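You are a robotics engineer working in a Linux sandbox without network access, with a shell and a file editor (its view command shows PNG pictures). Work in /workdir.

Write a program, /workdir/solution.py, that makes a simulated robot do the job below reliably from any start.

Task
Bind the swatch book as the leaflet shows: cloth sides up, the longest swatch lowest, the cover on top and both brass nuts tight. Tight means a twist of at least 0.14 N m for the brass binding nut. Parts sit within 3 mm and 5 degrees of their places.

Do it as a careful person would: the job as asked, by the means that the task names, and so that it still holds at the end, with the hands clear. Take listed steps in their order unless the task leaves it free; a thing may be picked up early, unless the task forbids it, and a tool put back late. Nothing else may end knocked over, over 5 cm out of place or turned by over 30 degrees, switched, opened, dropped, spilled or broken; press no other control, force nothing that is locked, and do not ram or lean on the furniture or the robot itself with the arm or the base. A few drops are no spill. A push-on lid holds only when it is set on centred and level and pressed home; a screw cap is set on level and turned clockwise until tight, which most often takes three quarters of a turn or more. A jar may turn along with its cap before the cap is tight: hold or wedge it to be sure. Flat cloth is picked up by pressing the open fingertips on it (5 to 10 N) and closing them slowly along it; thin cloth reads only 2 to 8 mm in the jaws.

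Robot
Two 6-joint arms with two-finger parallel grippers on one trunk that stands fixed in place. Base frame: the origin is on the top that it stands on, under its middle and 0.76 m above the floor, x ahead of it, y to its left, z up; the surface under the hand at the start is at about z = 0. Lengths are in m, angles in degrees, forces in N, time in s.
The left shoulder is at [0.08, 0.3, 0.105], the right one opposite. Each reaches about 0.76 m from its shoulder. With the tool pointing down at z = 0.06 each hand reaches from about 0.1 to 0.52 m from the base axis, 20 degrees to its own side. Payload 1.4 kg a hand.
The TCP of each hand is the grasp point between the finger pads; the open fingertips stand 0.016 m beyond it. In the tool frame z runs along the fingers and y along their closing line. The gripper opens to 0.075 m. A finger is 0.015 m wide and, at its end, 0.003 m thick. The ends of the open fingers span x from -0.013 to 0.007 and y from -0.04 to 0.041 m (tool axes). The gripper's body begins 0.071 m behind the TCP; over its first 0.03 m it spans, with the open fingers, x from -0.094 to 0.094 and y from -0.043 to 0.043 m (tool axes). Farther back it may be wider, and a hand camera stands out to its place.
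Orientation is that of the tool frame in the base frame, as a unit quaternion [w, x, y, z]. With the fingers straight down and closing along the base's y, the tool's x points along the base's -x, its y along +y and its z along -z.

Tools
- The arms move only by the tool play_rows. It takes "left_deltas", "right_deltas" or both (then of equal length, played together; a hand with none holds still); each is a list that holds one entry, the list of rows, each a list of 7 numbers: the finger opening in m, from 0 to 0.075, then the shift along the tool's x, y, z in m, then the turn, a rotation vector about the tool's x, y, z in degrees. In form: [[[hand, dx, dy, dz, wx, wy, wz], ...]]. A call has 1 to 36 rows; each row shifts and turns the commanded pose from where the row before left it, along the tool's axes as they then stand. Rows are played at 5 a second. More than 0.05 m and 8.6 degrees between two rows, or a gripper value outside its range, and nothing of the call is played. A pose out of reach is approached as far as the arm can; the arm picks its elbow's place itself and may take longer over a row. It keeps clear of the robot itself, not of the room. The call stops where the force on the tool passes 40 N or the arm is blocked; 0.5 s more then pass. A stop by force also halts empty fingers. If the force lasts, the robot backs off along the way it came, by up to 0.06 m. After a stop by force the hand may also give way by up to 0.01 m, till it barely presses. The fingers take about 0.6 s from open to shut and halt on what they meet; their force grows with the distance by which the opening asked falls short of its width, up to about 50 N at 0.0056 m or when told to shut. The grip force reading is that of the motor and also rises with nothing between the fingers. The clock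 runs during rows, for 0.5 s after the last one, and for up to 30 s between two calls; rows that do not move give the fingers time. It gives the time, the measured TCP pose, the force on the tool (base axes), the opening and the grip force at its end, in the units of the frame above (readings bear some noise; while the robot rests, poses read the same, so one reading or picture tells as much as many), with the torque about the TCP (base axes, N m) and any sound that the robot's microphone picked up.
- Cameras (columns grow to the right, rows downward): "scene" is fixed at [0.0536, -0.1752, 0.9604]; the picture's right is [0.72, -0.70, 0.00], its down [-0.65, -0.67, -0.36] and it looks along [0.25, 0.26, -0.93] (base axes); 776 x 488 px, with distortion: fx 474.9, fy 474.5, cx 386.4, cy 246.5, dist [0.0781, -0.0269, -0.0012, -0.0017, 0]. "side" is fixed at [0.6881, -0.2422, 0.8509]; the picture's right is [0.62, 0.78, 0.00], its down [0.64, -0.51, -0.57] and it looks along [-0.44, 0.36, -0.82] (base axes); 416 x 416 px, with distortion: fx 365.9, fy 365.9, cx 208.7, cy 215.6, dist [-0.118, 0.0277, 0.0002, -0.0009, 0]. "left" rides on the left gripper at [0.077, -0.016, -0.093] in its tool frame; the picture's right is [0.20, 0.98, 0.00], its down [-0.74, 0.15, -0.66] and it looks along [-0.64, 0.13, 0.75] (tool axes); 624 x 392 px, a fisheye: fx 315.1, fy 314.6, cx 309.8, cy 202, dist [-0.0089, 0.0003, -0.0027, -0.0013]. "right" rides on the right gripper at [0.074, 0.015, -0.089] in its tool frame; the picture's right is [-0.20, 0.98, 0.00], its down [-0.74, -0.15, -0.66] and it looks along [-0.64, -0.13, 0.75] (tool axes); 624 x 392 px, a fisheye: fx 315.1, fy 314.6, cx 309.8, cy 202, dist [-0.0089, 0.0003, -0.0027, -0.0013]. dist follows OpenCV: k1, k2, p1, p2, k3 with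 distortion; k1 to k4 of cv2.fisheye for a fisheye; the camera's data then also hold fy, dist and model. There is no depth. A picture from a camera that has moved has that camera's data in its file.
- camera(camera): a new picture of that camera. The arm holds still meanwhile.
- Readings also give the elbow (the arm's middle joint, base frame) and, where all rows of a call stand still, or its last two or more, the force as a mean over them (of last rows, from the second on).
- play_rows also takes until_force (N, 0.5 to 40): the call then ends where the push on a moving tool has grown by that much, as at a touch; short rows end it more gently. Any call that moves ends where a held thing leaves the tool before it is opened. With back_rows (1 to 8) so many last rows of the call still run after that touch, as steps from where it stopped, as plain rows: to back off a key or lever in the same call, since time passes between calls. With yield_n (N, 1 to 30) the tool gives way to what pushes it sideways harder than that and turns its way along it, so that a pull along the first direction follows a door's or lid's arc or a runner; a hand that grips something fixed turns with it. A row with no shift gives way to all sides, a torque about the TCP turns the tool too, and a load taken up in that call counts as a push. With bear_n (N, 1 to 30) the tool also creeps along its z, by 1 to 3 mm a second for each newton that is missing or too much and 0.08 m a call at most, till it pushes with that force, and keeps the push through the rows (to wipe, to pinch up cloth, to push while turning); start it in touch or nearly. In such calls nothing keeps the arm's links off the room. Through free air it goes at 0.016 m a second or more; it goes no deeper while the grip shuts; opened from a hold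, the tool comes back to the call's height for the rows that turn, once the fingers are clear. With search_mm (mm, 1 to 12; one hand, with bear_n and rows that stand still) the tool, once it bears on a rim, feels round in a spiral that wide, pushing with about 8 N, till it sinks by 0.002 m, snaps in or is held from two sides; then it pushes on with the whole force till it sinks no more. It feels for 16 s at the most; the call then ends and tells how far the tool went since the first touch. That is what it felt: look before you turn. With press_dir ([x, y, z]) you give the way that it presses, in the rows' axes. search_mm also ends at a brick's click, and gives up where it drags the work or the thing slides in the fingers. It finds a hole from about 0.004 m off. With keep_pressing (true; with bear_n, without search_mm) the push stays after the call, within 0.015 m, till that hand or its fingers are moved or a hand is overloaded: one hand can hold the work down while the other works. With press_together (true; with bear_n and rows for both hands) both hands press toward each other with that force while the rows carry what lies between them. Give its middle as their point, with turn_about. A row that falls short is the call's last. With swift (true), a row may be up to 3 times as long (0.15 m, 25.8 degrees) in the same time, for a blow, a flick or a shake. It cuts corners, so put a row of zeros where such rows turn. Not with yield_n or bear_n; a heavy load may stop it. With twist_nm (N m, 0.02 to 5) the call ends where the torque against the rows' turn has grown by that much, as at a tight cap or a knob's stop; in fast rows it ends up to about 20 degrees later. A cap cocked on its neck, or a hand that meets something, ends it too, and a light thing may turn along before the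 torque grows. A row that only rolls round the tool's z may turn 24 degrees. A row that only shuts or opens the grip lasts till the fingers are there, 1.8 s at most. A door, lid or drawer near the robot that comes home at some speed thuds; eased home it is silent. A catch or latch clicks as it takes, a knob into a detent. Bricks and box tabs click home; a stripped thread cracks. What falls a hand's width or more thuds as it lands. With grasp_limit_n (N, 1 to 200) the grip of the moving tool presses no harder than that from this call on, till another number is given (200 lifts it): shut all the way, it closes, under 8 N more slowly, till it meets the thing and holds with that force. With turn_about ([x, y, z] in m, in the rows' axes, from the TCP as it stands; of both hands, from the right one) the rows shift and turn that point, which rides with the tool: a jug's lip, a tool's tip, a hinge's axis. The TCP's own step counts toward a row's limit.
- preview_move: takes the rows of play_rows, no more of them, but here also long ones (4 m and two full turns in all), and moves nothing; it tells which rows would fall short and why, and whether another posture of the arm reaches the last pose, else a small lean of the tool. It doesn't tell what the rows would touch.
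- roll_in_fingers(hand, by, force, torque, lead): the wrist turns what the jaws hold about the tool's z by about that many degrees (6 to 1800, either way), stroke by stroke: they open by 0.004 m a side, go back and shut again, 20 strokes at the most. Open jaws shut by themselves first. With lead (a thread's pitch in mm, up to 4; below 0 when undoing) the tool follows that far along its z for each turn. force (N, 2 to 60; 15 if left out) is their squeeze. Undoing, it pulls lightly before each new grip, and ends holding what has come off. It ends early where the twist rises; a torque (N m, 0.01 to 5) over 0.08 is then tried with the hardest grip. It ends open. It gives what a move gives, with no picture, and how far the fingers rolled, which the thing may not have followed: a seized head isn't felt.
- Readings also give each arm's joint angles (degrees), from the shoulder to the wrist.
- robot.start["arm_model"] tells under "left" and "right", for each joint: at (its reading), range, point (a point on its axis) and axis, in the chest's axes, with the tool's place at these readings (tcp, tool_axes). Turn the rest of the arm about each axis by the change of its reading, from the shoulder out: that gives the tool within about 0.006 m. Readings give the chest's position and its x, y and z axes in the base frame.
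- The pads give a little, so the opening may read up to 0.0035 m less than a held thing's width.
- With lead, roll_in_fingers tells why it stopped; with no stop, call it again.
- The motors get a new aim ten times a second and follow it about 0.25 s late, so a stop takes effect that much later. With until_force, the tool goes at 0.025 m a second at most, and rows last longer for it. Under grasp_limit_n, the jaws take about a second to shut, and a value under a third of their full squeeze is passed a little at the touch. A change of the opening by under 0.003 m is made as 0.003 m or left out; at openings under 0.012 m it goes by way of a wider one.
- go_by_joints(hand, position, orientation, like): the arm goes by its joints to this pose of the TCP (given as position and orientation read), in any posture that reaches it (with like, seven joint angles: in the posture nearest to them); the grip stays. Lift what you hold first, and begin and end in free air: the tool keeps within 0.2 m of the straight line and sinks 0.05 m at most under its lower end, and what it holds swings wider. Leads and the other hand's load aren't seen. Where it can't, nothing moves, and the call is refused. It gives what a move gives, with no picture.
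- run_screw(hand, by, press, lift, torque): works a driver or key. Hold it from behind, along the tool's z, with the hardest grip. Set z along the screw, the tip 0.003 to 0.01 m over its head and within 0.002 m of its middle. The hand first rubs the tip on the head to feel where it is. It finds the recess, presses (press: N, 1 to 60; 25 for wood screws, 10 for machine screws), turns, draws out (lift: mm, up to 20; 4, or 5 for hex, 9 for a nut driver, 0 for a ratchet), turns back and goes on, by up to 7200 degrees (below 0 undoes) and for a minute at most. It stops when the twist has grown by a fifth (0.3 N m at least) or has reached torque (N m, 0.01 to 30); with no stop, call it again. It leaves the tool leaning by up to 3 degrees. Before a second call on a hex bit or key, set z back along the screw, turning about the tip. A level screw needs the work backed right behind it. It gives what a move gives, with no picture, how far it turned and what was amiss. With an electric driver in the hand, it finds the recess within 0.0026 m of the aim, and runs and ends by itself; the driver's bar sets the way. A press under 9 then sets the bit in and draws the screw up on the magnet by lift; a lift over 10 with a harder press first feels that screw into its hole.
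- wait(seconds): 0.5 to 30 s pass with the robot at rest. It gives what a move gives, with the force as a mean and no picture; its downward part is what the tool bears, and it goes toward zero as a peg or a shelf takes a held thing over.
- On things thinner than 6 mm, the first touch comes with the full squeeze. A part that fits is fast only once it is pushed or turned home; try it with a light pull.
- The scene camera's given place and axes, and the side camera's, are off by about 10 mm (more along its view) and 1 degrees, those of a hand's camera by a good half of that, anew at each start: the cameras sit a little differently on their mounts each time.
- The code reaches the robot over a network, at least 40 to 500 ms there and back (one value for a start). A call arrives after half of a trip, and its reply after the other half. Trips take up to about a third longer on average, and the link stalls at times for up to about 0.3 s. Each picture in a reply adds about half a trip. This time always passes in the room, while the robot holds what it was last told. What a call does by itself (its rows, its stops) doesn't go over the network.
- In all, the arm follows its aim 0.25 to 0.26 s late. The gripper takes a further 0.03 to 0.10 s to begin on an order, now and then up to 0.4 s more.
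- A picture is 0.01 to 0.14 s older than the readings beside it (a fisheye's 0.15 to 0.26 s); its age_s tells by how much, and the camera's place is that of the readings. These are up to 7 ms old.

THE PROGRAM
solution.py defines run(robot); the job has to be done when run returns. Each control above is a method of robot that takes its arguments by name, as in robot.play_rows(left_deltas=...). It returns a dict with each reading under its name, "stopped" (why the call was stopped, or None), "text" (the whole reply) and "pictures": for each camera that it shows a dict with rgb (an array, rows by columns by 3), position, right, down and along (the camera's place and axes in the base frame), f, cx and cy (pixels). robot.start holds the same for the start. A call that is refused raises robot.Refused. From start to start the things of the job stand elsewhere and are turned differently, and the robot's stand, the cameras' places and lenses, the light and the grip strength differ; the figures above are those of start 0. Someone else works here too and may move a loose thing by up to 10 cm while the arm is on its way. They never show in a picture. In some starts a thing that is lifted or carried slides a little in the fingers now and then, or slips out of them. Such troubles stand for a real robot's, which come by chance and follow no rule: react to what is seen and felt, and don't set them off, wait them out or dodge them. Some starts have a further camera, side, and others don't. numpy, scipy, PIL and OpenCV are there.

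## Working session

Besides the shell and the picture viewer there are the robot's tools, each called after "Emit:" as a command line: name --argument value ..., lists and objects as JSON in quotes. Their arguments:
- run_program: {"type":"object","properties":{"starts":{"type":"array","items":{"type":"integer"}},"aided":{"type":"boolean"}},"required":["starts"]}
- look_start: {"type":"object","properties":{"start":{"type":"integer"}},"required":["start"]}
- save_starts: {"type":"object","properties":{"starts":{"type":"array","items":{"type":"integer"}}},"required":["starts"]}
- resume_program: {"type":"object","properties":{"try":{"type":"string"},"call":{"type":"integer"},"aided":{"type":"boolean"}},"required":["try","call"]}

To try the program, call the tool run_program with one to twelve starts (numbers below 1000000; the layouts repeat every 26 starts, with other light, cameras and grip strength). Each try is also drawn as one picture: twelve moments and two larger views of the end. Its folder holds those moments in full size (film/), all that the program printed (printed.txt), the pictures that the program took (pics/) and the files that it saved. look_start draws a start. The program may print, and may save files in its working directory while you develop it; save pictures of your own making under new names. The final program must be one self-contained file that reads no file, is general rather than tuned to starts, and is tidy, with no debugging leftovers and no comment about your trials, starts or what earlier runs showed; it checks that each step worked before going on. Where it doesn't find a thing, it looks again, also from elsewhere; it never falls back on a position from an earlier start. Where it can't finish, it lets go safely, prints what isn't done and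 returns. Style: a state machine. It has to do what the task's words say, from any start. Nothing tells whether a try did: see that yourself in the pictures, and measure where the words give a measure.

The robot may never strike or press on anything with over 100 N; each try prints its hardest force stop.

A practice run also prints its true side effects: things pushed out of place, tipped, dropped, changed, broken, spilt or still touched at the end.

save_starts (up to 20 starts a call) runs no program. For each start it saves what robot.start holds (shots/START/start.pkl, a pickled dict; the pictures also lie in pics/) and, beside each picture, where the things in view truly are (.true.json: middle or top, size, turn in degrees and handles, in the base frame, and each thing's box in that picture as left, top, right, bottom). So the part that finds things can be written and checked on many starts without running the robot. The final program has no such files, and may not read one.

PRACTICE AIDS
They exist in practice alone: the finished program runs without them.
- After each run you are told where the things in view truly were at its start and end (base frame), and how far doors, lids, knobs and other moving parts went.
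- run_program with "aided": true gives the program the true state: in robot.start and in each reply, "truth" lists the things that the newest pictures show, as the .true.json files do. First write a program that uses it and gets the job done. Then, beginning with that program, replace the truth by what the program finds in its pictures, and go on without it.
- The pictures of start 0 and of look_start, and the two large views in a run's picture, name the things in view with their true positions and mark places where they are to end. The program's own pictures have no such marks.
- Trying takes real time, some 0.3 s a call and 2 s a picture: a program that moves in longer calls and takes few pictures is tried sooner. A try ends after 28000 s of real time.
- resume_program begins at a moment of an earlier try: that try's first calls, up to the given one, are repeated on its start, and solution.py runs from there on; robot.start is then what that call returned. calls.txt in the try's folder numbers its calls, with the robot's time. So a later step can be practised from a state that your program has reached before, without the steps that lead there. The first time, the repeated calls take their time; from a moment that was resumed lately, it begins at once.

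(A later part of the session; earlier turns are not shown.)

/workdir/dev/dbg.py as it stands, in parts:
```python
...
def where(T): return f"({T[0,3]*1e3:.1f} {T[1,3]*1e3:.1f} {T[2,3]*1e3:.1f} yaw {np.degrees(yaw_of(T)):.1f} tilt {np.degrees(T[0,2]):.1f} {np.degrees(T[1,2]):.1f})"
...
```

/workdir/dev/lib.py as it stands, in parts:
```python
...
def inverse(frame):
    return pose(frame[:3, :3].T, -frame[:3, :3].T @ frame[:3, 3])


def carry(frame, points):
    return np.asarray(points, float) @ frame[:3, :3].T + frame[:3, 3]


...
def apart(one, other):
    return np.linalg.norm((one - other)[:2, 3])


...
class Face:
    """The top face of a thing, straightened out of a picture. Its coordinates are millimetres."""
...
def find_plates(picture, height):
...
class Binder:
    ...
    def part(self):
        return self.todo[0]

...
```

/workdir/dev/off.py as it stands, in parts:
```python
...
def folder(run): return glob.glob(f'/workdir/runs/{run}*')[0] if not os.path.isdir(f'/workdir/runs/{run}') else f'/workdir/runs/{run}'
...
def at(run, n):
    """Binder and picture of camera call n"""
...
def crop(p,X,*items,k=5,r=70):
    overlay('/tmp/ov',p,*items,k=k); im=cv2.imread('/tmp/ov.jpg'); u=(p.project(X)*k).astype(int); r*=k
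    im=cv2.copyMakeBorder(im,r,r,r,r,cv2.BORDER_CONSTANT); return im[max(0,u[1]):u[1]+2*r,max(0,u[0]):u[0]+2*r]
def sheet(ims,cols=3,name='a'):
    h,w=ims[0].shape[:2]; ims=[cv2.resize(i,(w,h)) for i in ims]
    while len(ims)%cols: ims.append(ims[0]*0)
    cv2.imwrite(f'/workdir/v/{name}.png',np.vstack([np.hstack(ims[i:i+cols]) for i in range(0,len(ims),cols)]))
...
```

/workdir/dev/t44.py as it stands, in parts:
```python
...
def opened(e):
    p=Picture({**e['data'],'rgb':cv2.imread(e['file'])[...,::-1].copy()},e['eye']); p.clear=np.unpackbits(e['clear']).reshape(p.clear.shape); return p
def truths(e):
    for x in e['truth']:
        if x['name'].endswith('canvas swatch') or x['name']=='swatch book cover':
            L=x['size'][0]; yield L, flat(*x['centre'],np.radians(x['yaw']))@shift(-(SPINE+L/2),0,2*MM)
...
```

View /workdir/runs/028_start167/film.png

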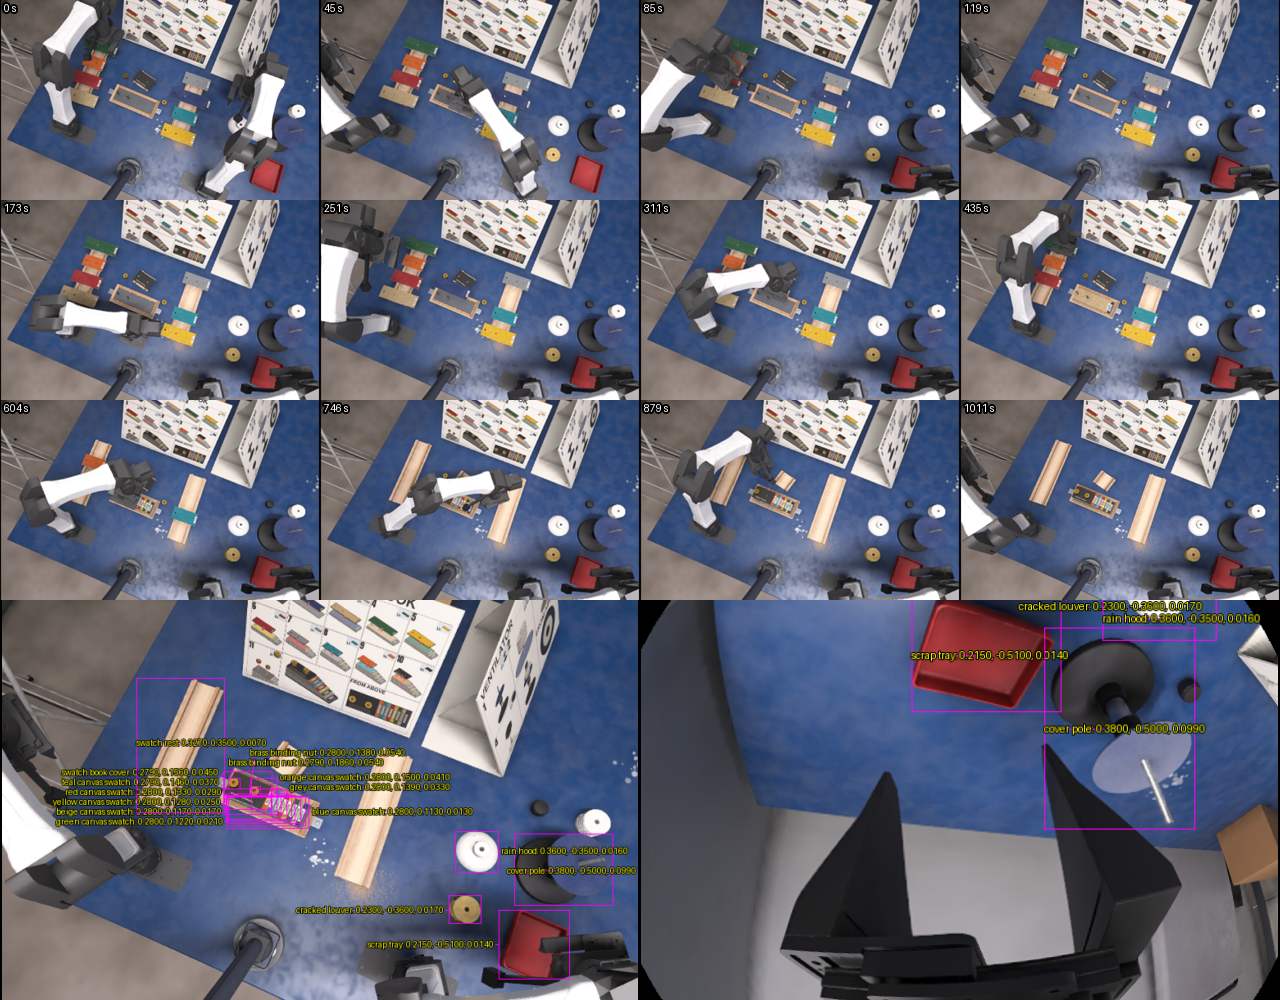

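```bash
cd /workdir && for s in 167 173 177; do echo "== $s"; awk '/choose \[8\]/{f=1} f{print} /DONE the cover/{exit}' runs/028_start$s/log.txt | cut -c1-210 | grep -v -E 'settled|    book' | head -24; done
```

```text
== 167
 668.9 #435 choose [8] left
    plan left (385.5 114.7 16.1 yaw -101.8 tilt 0.6 -0.0) S 0  over 0
 668.9 #436 approach [8] left
    seen 86@(387,116,15,-102)
    measure (385.3 108.7 14.2 yaw -102.1 tilt 0.0 0.0) spine:18/18 near:23/25 far:25/25 hole 0:18/20 hole 1:15/20 end:14/14 
    plan left (386.7 115.1 16.2 yaw -102.1 tilt 0.0 0.0) S 0  over 0
 671.4 #439 grasp [8] left
    measure (384.7 107.1 14.3 yaw -102.3 tilt 0.0 0.0) spine:17/18 near:24/25 far:24/25 hole 0:8/20 hole 1:13/20 end:14/14 
 680.4 #445 line_up [8] left
    held  [-0.7 0.1 0.3 | 0.2 0.1 -0.0] at [49.9 105.1 42.1 | -0.2 0.4 -12.5] spine:18/18 near:9/9 far:15/15 hole 0:9/20 hole 1:10/20 end:14/14 op 54.4 
    held  [-0.8 0.1 0.4 | -0.2 0.1 -0.1] at [14.5 39.6 34.6 | -0.8 0.3 -0.1] spine:18/18 near:9/9 far:15/15 hole 0:9/20 hole 1:9/20 end:13/14 op 54.4 
 684.0 #449 thread [8] left
    held  [-0.8 0.0 0.4 | 0.1 0.2 -0.1] at [0.5 0.2 19.1 | 0.3 -0.0 0.0] spine:18/18 near:9/9 far:15/15 hole 0:10/20 hole 1:7/20 end:14/14 op 54.4 
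    held NOT SEEN [-0.8 0.0 0.4 | 0.1 0.2 -0.1] at [0.1 -0.1 9.0 | 0.0 -0.0 -0.1] spine:18/18 near:9/9 far:6/15 hole 0:13/20 hole 1:12/20 end:14/14 op 54.4 
  SETBACK it is not in the fingers as it should be
 692.3 #456 recover [8] left
 694.5 #457 set_down [8] left
    held  [-0.8 0.0 0.5 | -0.4 -0.1 -0.1] at [0.5 -0.0 44.2 | -0.4 -0.3 -0.2] spine:18/18 near:9/9 far:15/15 hole 0:10/20 hole 1:5/20 end:14/14 op 54.4 
    held  [-0.8 0.0 0.5 | 0.0 0.3 -0.1] at [38.4 -129.7 33.8 | 0.6 0.4 0.5] spine:18/18 near:9/9 far:15/15 hole 0:9/20 hole 1:9/20 end:14/14 op 54.4 
    seen 86@(150,128,6,-91)
 704.6 #467 choose [8] left
    plan left (149.7 127.6 6.0 yaw -90.8 tilt 2.0 1.7) S 0  over 0
 704.6 #468 approach [8] left
    seen 86@(151,127,5,-90) 87@(306,161,23,-90)
== 173
 446.7 #247 choose [8] left
    plan left (420.3 161.7 17.0 yaw -78.0 tilt 0.0 0.0) S 0  over 0
 446.7 #248 approach [8] left
    seen 86@(418,162,14,-80)
    measure (419.3 155.0 13.6 yaw -79.7 tilt 0.0 0.0) spine:16/18 near:25/25 far:24/25 hole 0:16/20 hole 1:10/20 end:14/14 
    plan left (418.2 161.4 15.6 yaw -79.7 tilt 0.0 0.0) S 0  over 0
 450.4 #251 grasp [8] left
    measure (418.5 154.7 13.8 yaw -79.7 tilt 0.0 0.0) spine:17/18 near:25/25 far:25/25 hole 0:12/20 hole 1:8/20 end:14/14 
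 461.6 #257 line_up [8] left
    held NOT SEEN [-0.1 0.0 1.1 | 0.0 -0.1 0.0] at [55.1 134.9 42.7 | -0.5 0.2 9.1] spine:18/18 near:13/13 far:7/16 hole 0:11/20 hole 1:10/20 end:14/14 op 54.3 
  SETBACK it is not in the fingers as it should be
 461.6 #258 recover [8] left
 463.4 #259 set_down [8] left
    held  [1.2 0.1 -0.3 | -0.2 0.4 0.0] at [55.8 135.0 44.4 | -0.7 0.7 9.1] spine:18/18 near:12/12 far:15/15 hole 0:9/20 hole 1:10/20 end:14/14 op 54.3 
    held  [1.1 0.1 -0.1 | -0.2 0.4 -0.0] at [83.3 -131.8 30.2 | -0.4 0.3 -0.4] spine:18/18 near:13/13 far:15/15 hole 0:10/20 hole 1:10/20 end:14/14 op 54.3 
    seen 87@(149,127,5,-90)
 476.6 #269 choose [8] left
    plan left (149.4 127.5 4.7 yaw -89.7 tilt 0.6 1.4) S 0  over 0
 476.6 #270 approach [8] left
    seen 86@(150,128,4,-89)
    measure (150.0 120.4 2.2 yaw -89.4 tilt 0.0 0.0) spine:18/18 near:25/25 far:25/25 hole 0:14/20 hole 1:15/20 end:14/14 
    plan left (150.0 126.9 4.2 yaw -89.4 tilt 0.0 0.0) S 0  over 0
 480.2 #273 grasp [8] left
    measure (150.0 120.6 2.3 yaw -89.4 tilt 0.0 0.0) spine:18/18 near:24/25 far:25/25 hole 0:14/20 hole 1:1/20 end:14/14 
== 177
 547.9 #299 choose [8] left
    plan left (432.5 50.7 17.0 yaw -93.9 tilt 0.0 0.0) S 8  over 0
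 547.9 #300 approach [8] left
    seen 86@(424,49,15,-93)
    measure (424.3 43.4 14.4 yaw -92.7 tilt 0.0 0.0) spine:17/18 near:25/25 far:24/25 hole 0:17/20 hole 1:13/20 end:14/14 
    plan left (424.6 49.9 16.4 yaw -92.7 tilt 0.0 0.0) S 0  over 0
 551.1 #303 grasp [8] left
    measure (423.2 39.8 14.6 yaw -92.9 tilt 0.0 0.0) spine:10/18 near:25/25 far:25/25 hole 0:14/20 hole 1:19/20 end:14/14 
 561.2 #308 line_up [8] left
    held  [-1.4 0.0 0.5 | -0.0 0.2 -0.0] at [68.9 140.5 43.5 | 0.8 -0.4 -4.0] spine:18/18 near:10/10 far:16/16 hole 0:9/20 hole 1:14/20 end:14/14 op 54.5 
    held  [-1.4 0.1 0.5 | -0.0 0.2 -0.1] at [13.6 39.6 34.9 | -0.1 0.3 -0.1] spine:18/18 near:10/10 far:16/16 hole 0:12/20 hole 1:11/20 end:11/14 op 54.5 
 566.7 #312 thread [8] left
    held  [-1.5 0.0 0.6 | -0.1 0.3 -0.1] at [-0.7 0.0 19.0 | 0.1 -0.1 0.1] spine:18/18 near:10/10 far:16/16 hole 0:13/20 hole 1:10/20 end:14/14 op 54.5 
    held NOT SEEN [-1.5 0.0 0.6 | -0.1 0.3 -0.1] at [0.0 0.1 8.9 | 0.2 -0.3 0.1] spine:18/18 near:10/10 far:8/16 hole 0:12/20 hole 1:12/20 end:14/14 op 54.5 
  SETBACK it is not in the fingers as it should be
 577.5 #320 recover [8] left
 580.0 #321 set_down [8] left
    held  [-1.4 0.0 0.3 | 0.1 0.2 -0.0] at [-0.9 -0.0 43.1 | 0.2 -0.2 0.1] spine:18/18 near:10/10 far:16/16 hole 0:11/20 hole 1:11/20 end:14/14 op 54.5 
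    held  [-1.4 -0.0 0.4 | 0.1 0.2 0.0] at [-16.2 -131.2 32.7 | -0.0 -0.1 0.2] spine:18/18 near:10/10 far:16/16 hole 0:11/20 hole 1:13/20 end:13/14 op 54.5 
    seen 86@(150,127,5,-89)
 591.8 #331 choose [8] left
    plan left (150.1 127.4 4.7 yaw -89.3 tilt 0.7 0.6) S 0  over 0
 591.8 #332 approach [8] left
    seen 86@(151,127,5,-89) 87@(297,107,30,-86)
```

```bash
cd /workdir && for s in 156 159 175; do echo "== $s"; grep -B7 -A8 SETBACK runs/028_start$s/log.txt | cut -c1-190 | head -34; done; cat dev/off.py
```

```text
== 156
    flat True spine:18/18 near:21/28 far:28/28 hole 0:11/20 hole 1:13/20 end:10/14 [0.2 -0.1 -0.0 | -0.0 -0.0 0.4] 
    DONE the swatch of 98 mm
 536.2 #287 choose [8] left
    plan left (233.8 365.4 17.0 yaw 68.8 tilt 0.0 0.0) S 0  over 0
 536.2 #288 approach [8] left
    seen 
    seen 
  SETBACK it is not where it was seen
 545.6 #292 recover [8] left
    seen 
 548.2 #295 choose [8] left
    plan left (444.2 71.9 17.0 yaw -101.8 tilt 0.0 0.0) S 8  over 0
 548.2 #296 approach [8] left
    seen 86@(445,67,17,-102)
    measure (443.5 60.2 14.9 yaw -102.0 tilt 0.0 0.0) spine:18/18 near:25/25 far:24/25 hole 0:17/20 hole 1:20/20 end:14/14 
    plan left (444.8 66.6 16.9 yaw -102.0 tilt 0.0 0.0) S 8  over 0
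== 159
 444.1 #289 choose [9] left
    plan left (382.8 194.1 14.0 yaw 90.0 tilt 0.0 0.0) S 0  over 0
 444.1 #290 approach [9] left
    seen 0@(474,279,14,-0) 0@(384,192,14,0)
    measure (383.7 191.8 7.0 yaw 0.0 tilt 0.0 0.0) rim:48/48 bore:20/20 wall:21/22 
    plan left (383.7 191.8 14.0 yaw 90.0 tilt 0.0 0.0) S 0  over 0
 453.5 #293 grasp [9] left
  SETBACK it is no longer under the hand
 455.8 #295 recover [9] left
    seen 0@(432,264,14,0)
 459.1 #298 choose [9] left
    plan left (383.7 191.8 14.0 yaw 90.0 tilt 0.0 0.0) S 0  over 0
 459.1 #299 approach [9] left
    seen 
    seen 
  SETBACK it is not where it was seen
 463.2 #303 recover [9] left
    seen 
 465.4 #306 choose [9] left
    plan left (431.5 263.7 14.0 yaw 30.0 tilt 0.0 0.0) S 0  over 0
 465.4 #307 approach [9] left
    seen 0@(432,266,12,-0) 0@(474,280,12,0)
    measure (431.1 265.5 7.0 yaw -0.0 tilt 0.0 0.0) rim:48/48 bore:20/20 wall:21/22 
    plan left (431.1 265.5 14.0 yaw 30.0 tilt 0.0 0.0) S 0  over 0
== 175
 436.0 #260 choose [9] left
    plan left (334.5 13.9 14.0 yaw -90.0 tilt 0.0 0.0) S 0  over 0
 436.0 #261 approach [9] left
    seen 0@(333,16,15,-0)
    measure (333.3 16.1 7.0 yaw -0.0 tilt 0.0 0.0) rim:48/48 bore:20/20 wall:22/22 
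    plan left (333.3 16.1 14.0 yaw -75.0 tilt 0.0 0.0) S 0  over 0
 441.4 #264 grasp [9] left
  SETBACK it is no longer under the hand
 444.7 #266 recover [9] left
    seen 0@(278,13,17,0)
 448.7 #269 choose [9] left
    plan left (333.3 16.1 14.0 yaw -75.0 tilt 0.0 0.0) S 0  over 0
 448.7 #270 approach [9] left
    seen 0@(278,13,17,-0)
 451.5 #272 choose [9] left
    plan left (278.4 13.3 17.1 yaw -90.0 tilt 0.0 0.0) S 0  over 0
"""offline access to a run: exec the library + dev logging, load checkpoints, replay replies"""
import os, sys, glob, json, pickle
os.environ['REPLAY']='1'
exec(compile(''.join(open(f).read() for f in sorted(glob.glob('/workdir/src/*.py'))+['/workdir/dev/dbg.py','/workdir/dev/log.py']),'lib_all','exec'))
def folder(run): return glob.glob(f'/workdir/runs/{run}*')[0] if not os.path.isdir(f'/workdir/runs/{run}') else f'/workdir/runs/{run}'
def cp(run, n):
    have=sorted(int(os.path.basename(f)[:-4]) for f in glob.glob(folder(run)+'/cp/*.pkl')); n=max(k for k in have if k<=n)
    name,B=pickle.load(open(folder(run)+f'/cp/{n}.pkl','rb')); return name,B,n
def pic(run, file, B, opening=.075):
    d=json.load(open(folder(run)+f'/pics/{file}.json')); d['rgb']=cv2.imread(folder(run)+f'/pics/{file}.png')[...,::-1].copy()
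    side=file.split('_')[1]
    if side not in B.arms: return Picture(d)
    a=B.arms[side]; read=camera_pose(d)@inverse(a.nominal_mount); a.joints=a.solve(read,a.posture(read)[0],a.chain)[0]; a.opening=opening; B.arm=a
    return a.picture_from(d)
class Replay:
    class Refused(Exception): pass
    def __init__(s, run, n=0):
        s.dir=folder(run); f=open(s.dir+'/replies.pkl','rb'); s.R=[]
        try:
            while True: s.R.append(pickle.load(f))
        except EOFError: pass
        s.start=s.R.pop(0)[3]; files=[f for f in sorted(glob.glob(s.dir+'/pics/*.png')) if not os.path.basename(f).startswith('000')]
        cams=[r for r in s.R if r[1]=='camera']; s.files={r[0]:f for r,f in zip(cams,files)}; s.seek(n)
    def seek(s,n): s.i=sum(r[0]<=n for r in s.R)
    def __getattr__(s, name):
        def call(**k):
            if s.i>=len(s.R): raise SystemExit('replay ended')
            n,what,args,r=s.R[s.i]
            if name=='camera':
                while what!='camera':
                    for a in s.B.arms.values(): a.take(r)
                    s.i+=1; n,what,args,r=s.R[s.i]
                s.i+=1; c=args['camera']
                if c!=k['camera']: raise SystemExit(f'replay diverged at {n}')
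                return {**r,'pictures':{c:{**r['pictures'][c],'rgb':cv2.imread(s.files[n])[...,::-1].copy()}}}
            if what=='camera': return [x for x in s.R[:s.i] if x[1]!='camera'][-1][3]
            s.i+=1; return r
        return call
def resume(run, n=None):
    if n is None: R=Replay(run); B=Binder(Proxy(R)); R.B=B; return B.prepare,B
    name,B,n=cp(run,n); R=Replay(run,n); R.B=B; B.robot=Proxy(R,n)
    for a in B.arms.values(): a.robot=B.robot
    return getattr(B,name),B
def steps(state, count):
    for _ in range(count):
        state=state()
        if not state: break
    return state
def at(run, n):
    """Binder and picture of camera call n"""
    R=Replay(run); n=min(x[0] for x in R.R if x[0]>=n and x[1]=='camera'); name,B,k=cp(run,n-1); B.robot=Proxy(R,n)
    for a in B.arms.values():
        a.robot=B.robot; last=[x for x in R.R if x[0]<n and x[1]!='camera']
        if last: a.take(last[-1][3])
    _,_,args,r=[x for x in R.R if x[0]==n][0]; c=args['camera']; d={**r['pictures'][c],'rgb':cv2.imread(R.files[n])[...,::-1].copy()}; B.robot.truth=r.get('truth',[])
    if c not in B.arms: return B,Picture(d)
    B.arm=B.arms[c]; return B,B.arm.picture_from(d)
def view(p,*items,name='a',k=2):
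    overlay('/tmp/ov',p,*items,k=k); cv2.imwrite(f'/workdir/v/{name}.png',cv2.imread('/tmp/ov.jpg'))
def bank(*patterns, states=None):
    for f in sorted(f for p in patterns for f in glob.glob(f'/workdir/dev/bank/{p}.pkl')):
        for e in pickle.load(open(f,'rb')):
            if states is None or e['state'] in states: yield e
def opened(e):
    a=pickle.loads(e['arm']); return a,a.picture_from({**e['data'],'rgb':cv2.imread(e['file'])[...,::-1].copy()})
_cp0=cp
def cp(run,n):
    name,B,n=_cp0(run,n)
    for a in B.arms.values():
        if not hasattr(a,'datum'):
            a.caution=0.0; a.adopt(Arm.PRIOR)
            if a.sightings or a.mount_fits: a.calibrate(); a.calibrate()
    return name,B,n
def crop(p,X,*items,k=5,r=70):
    overlay('/tmp/ov',p,*items,k=k); im=cv2.imread('/tmp/ov.jpg'); u=(p.project(X)*k).astype(int); r*=k
    im=cv2.copyMakeBorder(im,r,r,r,r,cv2.BORDER_CONSTANT); return im[max(0,u[1]):u[1]+2*r,max(0,u[0]):u[0]+2*r]
def sheet(ims,cols=3,name='a'):
    h,w=ims[0].shape[:2]; ims=[cv2.resize(i,(w,h)) for i in ims]
    while len(ims)%cols: ims.append(ims[0]*0)
    cv2.imwrite(f'/workdir/v/{name}.png',np.vstack([np.hstack(ims[i:i+cols]) for i in range(0,len(ims),cols)]))
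_cp1=cp
def cp(run,n):
    name,B,n=_cp1(run,n)
    for p in B.todo+B.done:
        if p.name=='the cover': p.outline=cover_outline
    return name,B,n
def pictured(R,B,n):
    last=[x for x in R.R if x[0]<n and x[1] not in('camera','preview_move')][-1][3]
    for a in B.arms.values(): a.take(last)
    _,_,args,r=[x for x in R.R if x[0]==n][0]; c=args['camera']; B.robot.truth=r.get('truth',[]); B.arm=B.arms[c]
    return B.arm.picture_from({**r['pictures'][c],'rgb':cv2.imread(R.files[n])[...,::-1].copy()})
def states(run):
    import re
    return [(int(m[1]),m[2],int(m[3])) for m in re.finditer(r'(?m)^ *[\d.]+ #(\d+) (\w+) \[(\d+)\]',open(folder(run)+'/log.txt').read())]
_cp2=cp
def cp(run,n):
    name,B,n=_cp2(run,n)
    if not hasattr(B,'posts_sight'):
        a=B.arm; B.posts_sight=None if a.first_jig is None else (a,a.joints,inverse(a.eye_at(a.joints))@a.jig@B.back)
    return name,B,n
```

```bash
cd /workdir && cat > /tmp/t60.py <<'E'
exec(open('/workdir/dev/off.py').read())
ims=[]
for run,n in (('028_start167',456),('028_start173',258),('028_start177',320)):
    B,p=at(run,n)
    T=inverse(B.arm.mount)@B.held
    ims.append(crop(p,carry(T,(0.005,0,0)),k=3,r=110))
    ims.append(crop(p,carry(T,(0.005,0,0)),(B.part.outline,T),k=3,r=110))
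sheet([ims[i] for i in (0,2,4,1,3,5)],3)
im=cv2.imread('/workdir/v/a.png'); cv2.imwrite('/workdir/v/a.png',cv2.resize(im,None,fx=.75,fy=.75,interpolation=cv2.INTER_AREA))
E
python3 /tmp/t60.py
```

```text
(no output)
```

View /workdir/v/a.png

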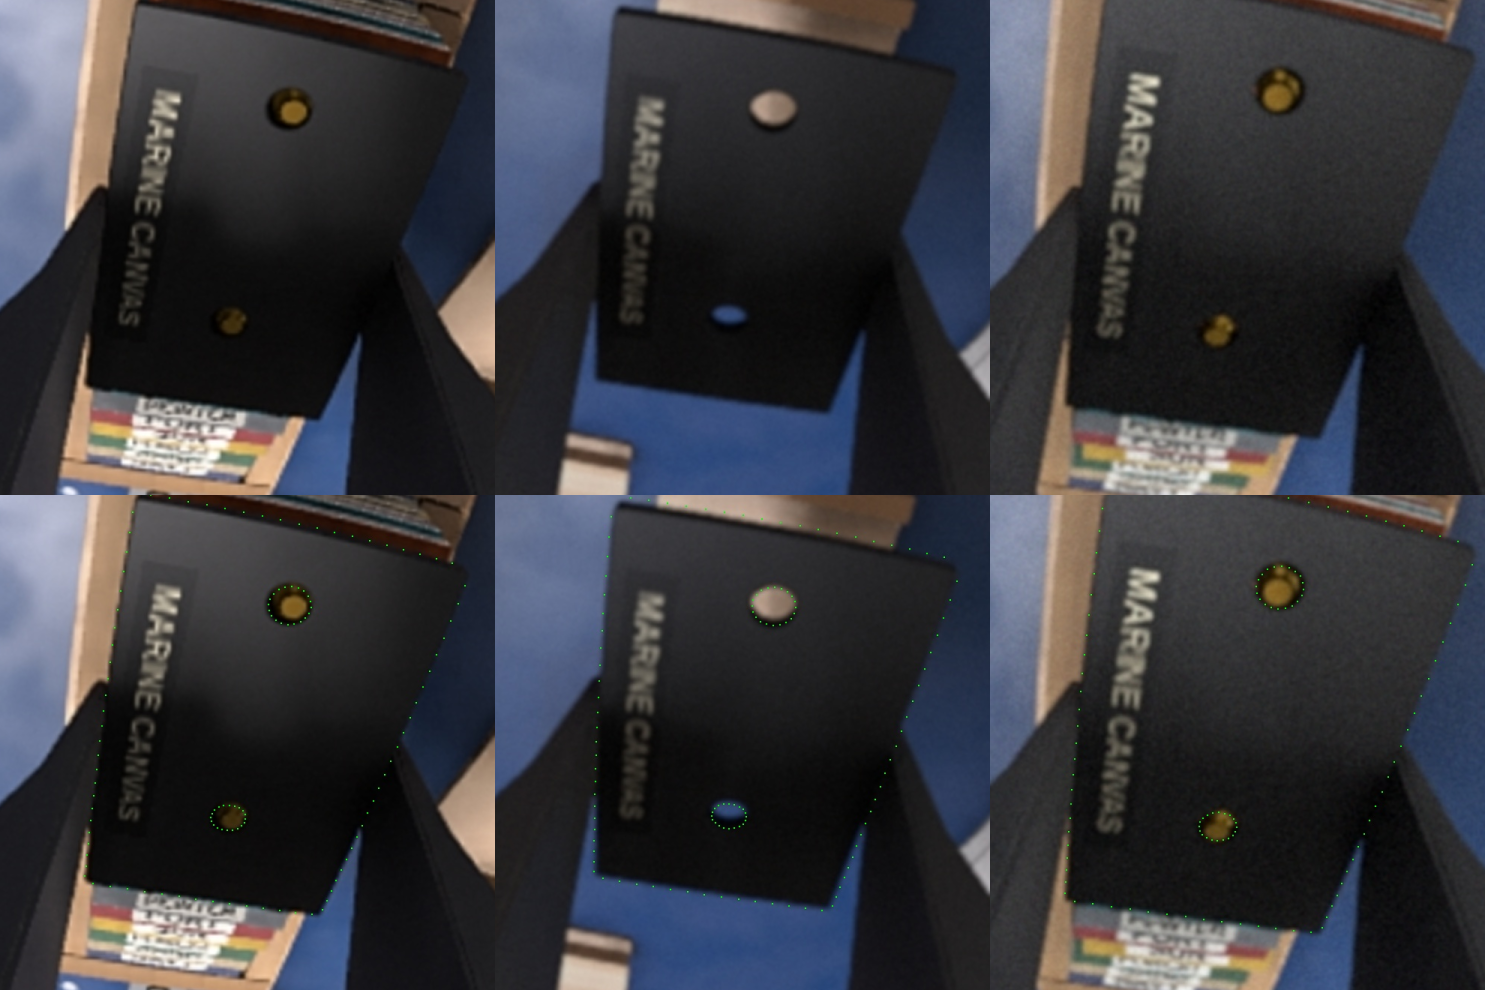

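```bash
cd /workdir && cat > /tmp/t61.py <<'E'
exec(open('/workdir/dev/off.py').read())
import re
ims=[]
for s in (156,157,158,159,163,166,167,170,172,173,175,177):
    run=f'028_start{s}'
    txt=open(folder(run)+'/log.txt').read()
    c=[m for m in re.finditer(r'(8[4-9]|90)@\((-?\d+),(-?\d+),(-?\d+),(-?\d+)\)',txt)]
    pts={}
    for m in c:
        k=(round(int(m[2])/30),round(int(m[3])/30)); pts.setdefault(k,m[0])
    print(s,list(pts.values()))
for run,n in (('028_start167',469),('028_start177',333)):
    B,p=at(run,n)
    for h in (0.012, 0.047):
        for sp in find_plates(p,h):
            T=inverse(p.eye)@sp.frame
            print(run,h,round(sp.length*1e3),where(sp.frame),round(sp.distance,3))
            if sp.frame[0,3]>0.25: ims.append(crop(p,carry(T,(0.005,0,0)),(partial(plate_outline,0.087),T),k=4,r=70))
sheet(ims,len(ims))
E
python3 /tmp/t61.py
```

```text
156 ['86@(443,73,18,-101)', '87@(234,365,14,69)', '87@(297,13,9,90)']
157 ['86@(435,189,22,-89)', '86@(439,186,15,-90)']
158 ['86@(436,136,23,-105)', '86@(438,129,14,-107)']
159 ['90@(241,-336,14,96)', '87@(394,101,18,-101)']
163 ['85@(239,-337,16,95)', '86@(407,229,18,-117)']
166 ['86@(401,195,23,-83)']
167 ['87@(387,121,19,-101)', '88@(562,238,8,147)', '87@(404,344,4,-176)', '87@(353,344,8,4)', '87@(162,152,5,-165)', '86@(150,128,6,-91)', '87@(306,161,23,-90)']
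170 ['86@(441,196,17,-86)', '86@(443,193,15,-89)']
172 ['87@(416,163,19,-96)']
173 ['85@(419,167,19,-79)', '85@(420,162,13,-78)', '87@(149,127,5,-90)']
175 ['85@(230,-324,18,96)', '86@(388,184,17,-98)']
177 ['86@(418,54,25,-91)', '86@(150,127,5,-89)', '87@(297,107,30,-86)']
028_start167 0.012 86 (150.7 127.4 4.9 yaw -90.5 tilt 0.3 2.0) 0.195
028_start167 0.012 87 (306.5 161.1 22.9 yaw -90.0 tilt -0.8 0.0) 0.237
028_start167 0.047 98 (281.1 162.3 43.8 yaw -89.9 tilt 0.2 0.2) 0.205
028_start177 0.012 86 (150.5 127.4 4.6 yaw -89.1 tilt 0.9 1.4) 0.186
028_start177 0.012 87 (296.6 107.4 29.8 yaw -86.1 tilt -5.0 -2.2) 0.236
028_start177 0.047 98 (282.1 111.9 43.5 yaw -88.4 tilt 0.2 -0.2) 0.216
```

View /workdir/v/a.png

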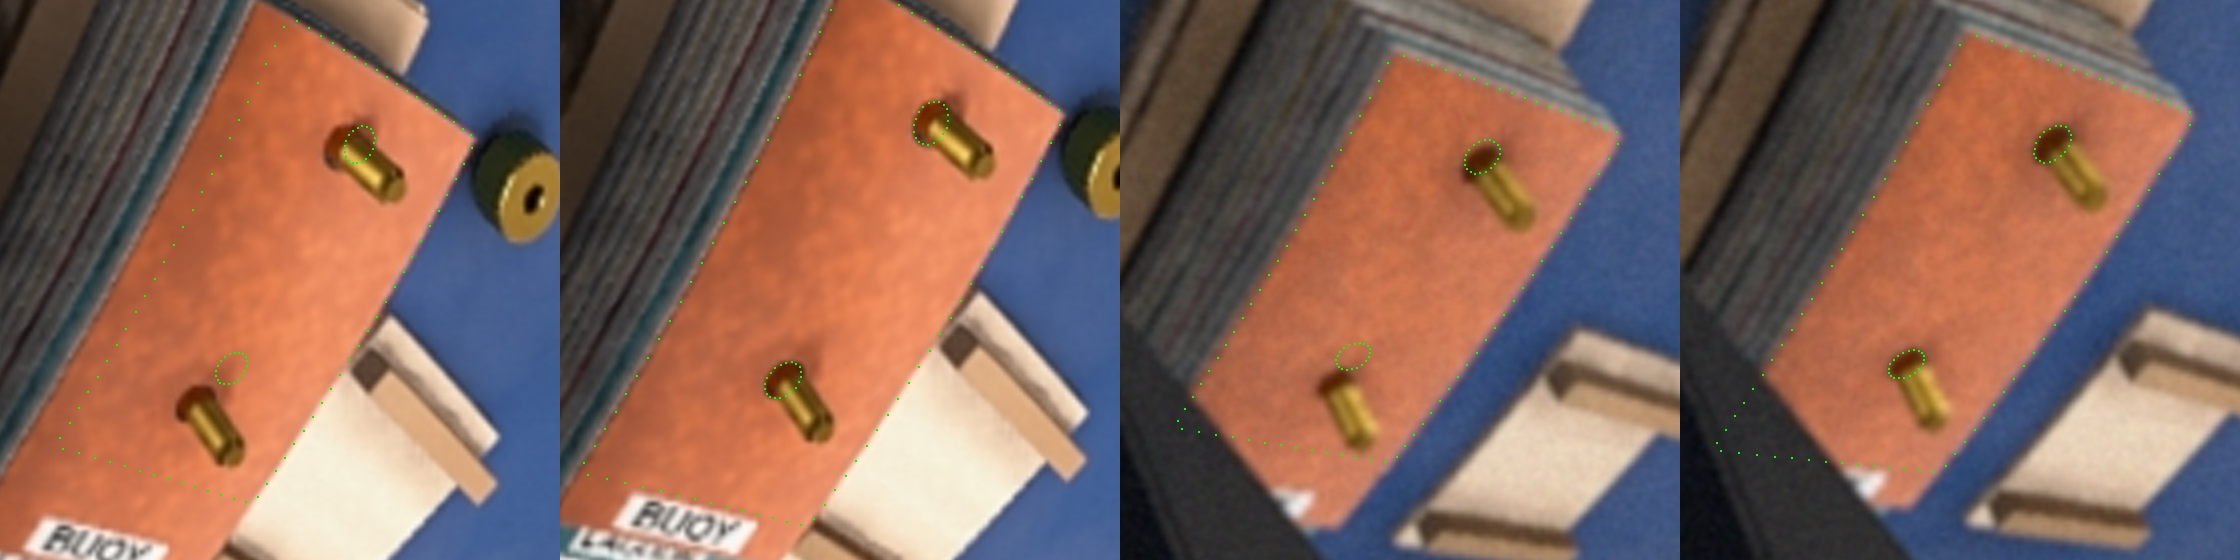

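```bash
cd /workdir && ls dev/t44* dev/t50* /tmp/t44* /tmp/t50* /tmp/platebank.pkl 2>/dev/null; cat $(ls dev/t44* /tmp/t44* 2>/dev/null | head -1); echo ----; cat $(ls dev/t50* /tmp/t50* 2>/dev/null | head -1)
```

```text
/tmp/platebank.pkl
dev/t44.py
dev/t50.py
exec(open('/workdir/dev/off.py').read())
from multiprocessing import Pool
cv2.setNumThreads(1)
bank=pickle.load(open('/tmp/platebank.pkl','rb'))
def opened(e):
    p=Picture({**e['data'],'rgb':cv2.imread(e['file'])[...,::-1].copy()},e['eye']); p.clear=np.unpackbits(e['clear']).reshape(p.clear.shape); return p
def truths(e):
    for x in e['truth']:
        if x['name'].endswith('canvas swatch') or x['name']=='swatch book cover':
            L=x['size'][0]; yield L, flat(*x['centre'],np.radians(x['yaw']))@shift(-(SPINE+L/2),0,2*MM)
def one(e):
    p=opened(e); T=list(truths(e)); res=[]
    target=LENGTHS[e['k']] if e['state']=='approach' and e['k']<9 else None
    h=max(.012,e['plan'][2,3]-.004) if e['state']=='approach' else .012
    for s in find_plates(p,h):
        L,F=min(T,key=lambda t:apart(t[1],s.frame),default=(0,np.eye(4)))
        res.append((L if apart(F,s.frame)<.035 else 0,s.length,s.distance,F[2,3]))
    return e['run'],e['n'],e['state'],target,res
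if __name__=='__main__':
    sel=[e for e in bank if e['k']<9]
    with Pool(2) as P: res=P.map(one,sel,4)
    pickle.dump(res,open('/tmp/plateres.pkl','wb'))
    for name,f in (('near',lambda d:d<NEAR),('far',lambda d:d>=NEAR)):
        E=np.array([(l-L)*1e3 for r in res for L,l,d,z in r[4] if L and f(d) and z<.019 and np.isfinite(l)]); print(name,len(E),'median',np.median(E).round(1),'abs pct',np.percentile(abs(E),[50,90,95,99,100]).round(1),'>5.5:',(abs(E)>5.5).sum())
    E=[]
    for run,n,st,t,r in res:
        if t:
            m=[(l-L)*1e3 for L,l,d,z in r if abs(L-t)<.002]
            if not m or not abs(m[0])<3.5: print(run,n,round(t*1e3),np.round(m,1))
            E+=m[:1]
    print('target',len(E),np.nanpercentile(np.abs(E),[50,90,95,99,100]).round(1))
----
"""bank of approach/survey pictures with truth"""
exec(open('/workdir/dev/off.py').read())
out=[]
for d in sorted(glob.glob('runs/019_*')+glob.glob('runs/020_*')+glob.glob('runs/023_*')+glob.glob('runs/027_*')):
    run=os.path.basename(d); R=Replay(run); S=states(run)
    for (n0,name,k),(n1,_,_) in zip(S,S[1:]):
        if name not in ('approach','survey'): continue
        try: _,B,_=cp(run,n0)
        except Exception as e: continue
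        B.robot=Proxy(R,n0)
        for x in R.R:
            if n0<x[0]<=n1 and x[1]=='camera' and x[2]['camera'] in B.arms:
                p=pictured(R,B,x[0])
                out.append(dict(run=run,n=x[0],state=name,k=k,file=R.files[x[0]],data={**p.data,'rgb':None},eye=p.eye,clear=np.packbits(p.clear),truth=B.robot.truth,plan=None if B.plan is None else B.plan.frame))
pickle.dump(out,open('/tmp/platebank.pkl','wb')); print(len(out), sum(e['state']=='approach' for e in out)); print(out[0]['truth'][0])
```

```bash
cd /workdir && cat > /tmp/t62.py <<'E'
exec(open('/workdir/dev/t44.py').read().split("def one")[0])
def one(e):
    p=opened(e); T=list(truths(e)); res=[]
    h=max(.012,e['plan'][2,3]-.004) if e['state']=='approach' else .012
    for s in find_plates(p,h):
        L,F=min(T,key=lambda t:apart(t[1],s.frame),default=(0,np.eye(4)))
        f=Face(p,inverse(p.eye)@s.frame); c=np.median(f.lab[np.hypot(f.x,f.y)<12],axis=0)
        res.append((L if apart(F,s.frame)<.035 else 0,s.length,s.distance,*c))
    return res
if __name__=='__main__':
    with Pool(2) as P: res=np.array([r for x in P.map(one,bank,4) for r in x])
    np.save('/tmp/col.npy',res)
    for L in sorted(set(res[:,0].round(3))):
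        r=res[res[:,0].round(3)==L]; ch=np.hypot(r[:,4],r[:,5])
        print(L,len(r),'L',np.percentile(r[:,3],[0,5,50,95,100]).round(),'chroma',np.percentile(ch,[0,5,50,95,100]).round(), 'read<92:',(r[:,1]<.092).sum())
    r=res[(res[:,0]==0)&(res[:,1]<.1)]; print((r*[1,1e3,1,1,1,1])[:,1:].round(1)[:40])
E
timeout 570 python3 /tmp/t62.py
```

```text
0.0 108 L [ 24.  40.  54.  80. 100.] chroma [ 0.  2.  5. 24. 55.] read<92: 52
0.087 336 L [ 8. 15. 27. 36. 49.] chroma [0. 1. 2. 4. 7.] read<92: 314
0.098 309 L [30. 37. 56. 73. 83.] chroma [28. 43. 52. 63. 71.] read<92: 8
0.109 306 L [27. 36. 62. 80. 95.] chroma [12. 17. 23. 29. 35.] read<92: 3
0.12 321 L [ 28.  40.  73.  90. 100.] chroma [ 0.  1.  5. 11. 17.] read<92: 9
0.131 195 L [20. 24. 38. 50. 71.] chroma [ 1. 31. 38. 52. 62.] read<92: 3
0.142 215 L [48. 55. 80. 95. 99.] chroma [18. 39. 52. 65. 73.] read<92: 0
0.153 202 L [20. 24. 42. 59. 74.] chroma [11. 13. 17. 23. 41.] read<92: 1
0.164 159 L [36. 44. 65. 79. 99.] chroma [10. 14. 19. 44. 54.] read<92: 6
0.175 207 L [18. 27. 44. 63. 85.] chroma [ 8. 16. 23. 33. 48.] read<92: 11
[[ 84.5   0.6  99.9  -0.    0. ]
 [ 93.    0.3  38.1   2.3  -7.3]
 [ 85.5   0.4  38.    2.3  -8.1]
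 [ 85.5   0.4  71.6   5.5   8.7]
 [100.    0.3  56.2   0.9  -6.5]
 [ 98.    0.4  47.6   1.    1.4]
 [ 87.    0.4  70.    5.6  16.5]
 [ 86.5   0.4  49.7   0.4  -3.8]
 [ 98.5   0.4  62.8   5.2  15.5]
 [ 87.    0.4  62.5   1.4   4.3]
 [ 87.    0.4  66.6   1.7   3.7]
 [ 98.    0.3  58.8  -0.6  -5.9]
 [ 97.5   0.5  44.5  -1.    3.2]
 [ 98.    0.3  55.5   2.   -8.2]
 [ 86.5   0.5  52.9   7.5   6.3]
 [ 94.    0.4  45.8   1.7  -4.6]
 [ 87.5   0.4  43.    1.3  -8.9]
 [ 87.    0.4  68.    0.8   4.4]
 [ 85.5   0.4  69.1   1.2  10.3]
 [ 88.    0.4  73.5   4.6  11.8]
 [ 85.5   0.6  70.6   3.3  33.6]
 [100.    0.3  53.5   1.2  -4.8]
 [ 87.5   0.4  45.5   4.6  10.3]
 [ 88.    0.4  43.2   1.1   1.4]
 [ 87.    0.4  68.3   0.1   5.4]
 [ 85.5   0.4  64.4  -2.9   4.6]
 [ 88.    0.3  47.2   0.1  -4.8]
 [ 97.    0.3  50.    0.7  -2.4]
 [ 85.5   0.3  60.   -2.1   6.9]
 [ 97.    0.3  53.6   0.9  -6.7]
 [ 98.    0.4  54.    2.2  -7.1]
 [ 87.    0.4  79.   -3.2  -4.8]
 [ 87.    0.3  49.4   1.8 -10.6]
 [ 92.    0.3  46.6   2.4  -6.3]
 [ 96.    0.3  57.7  -2.   -8.6]
 [ 98.    0.3  45.2   2.7  -6.5]
 [ 88.    0.3  48.3   1.1  -3.4]
 [ 84.5   0.4  84.5   2.   35.1]
 [ 86.5   0.3  70.8  -1.4  -1.4]
 [ 98.    0.3  60.7   1.7  -7.9]]
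```

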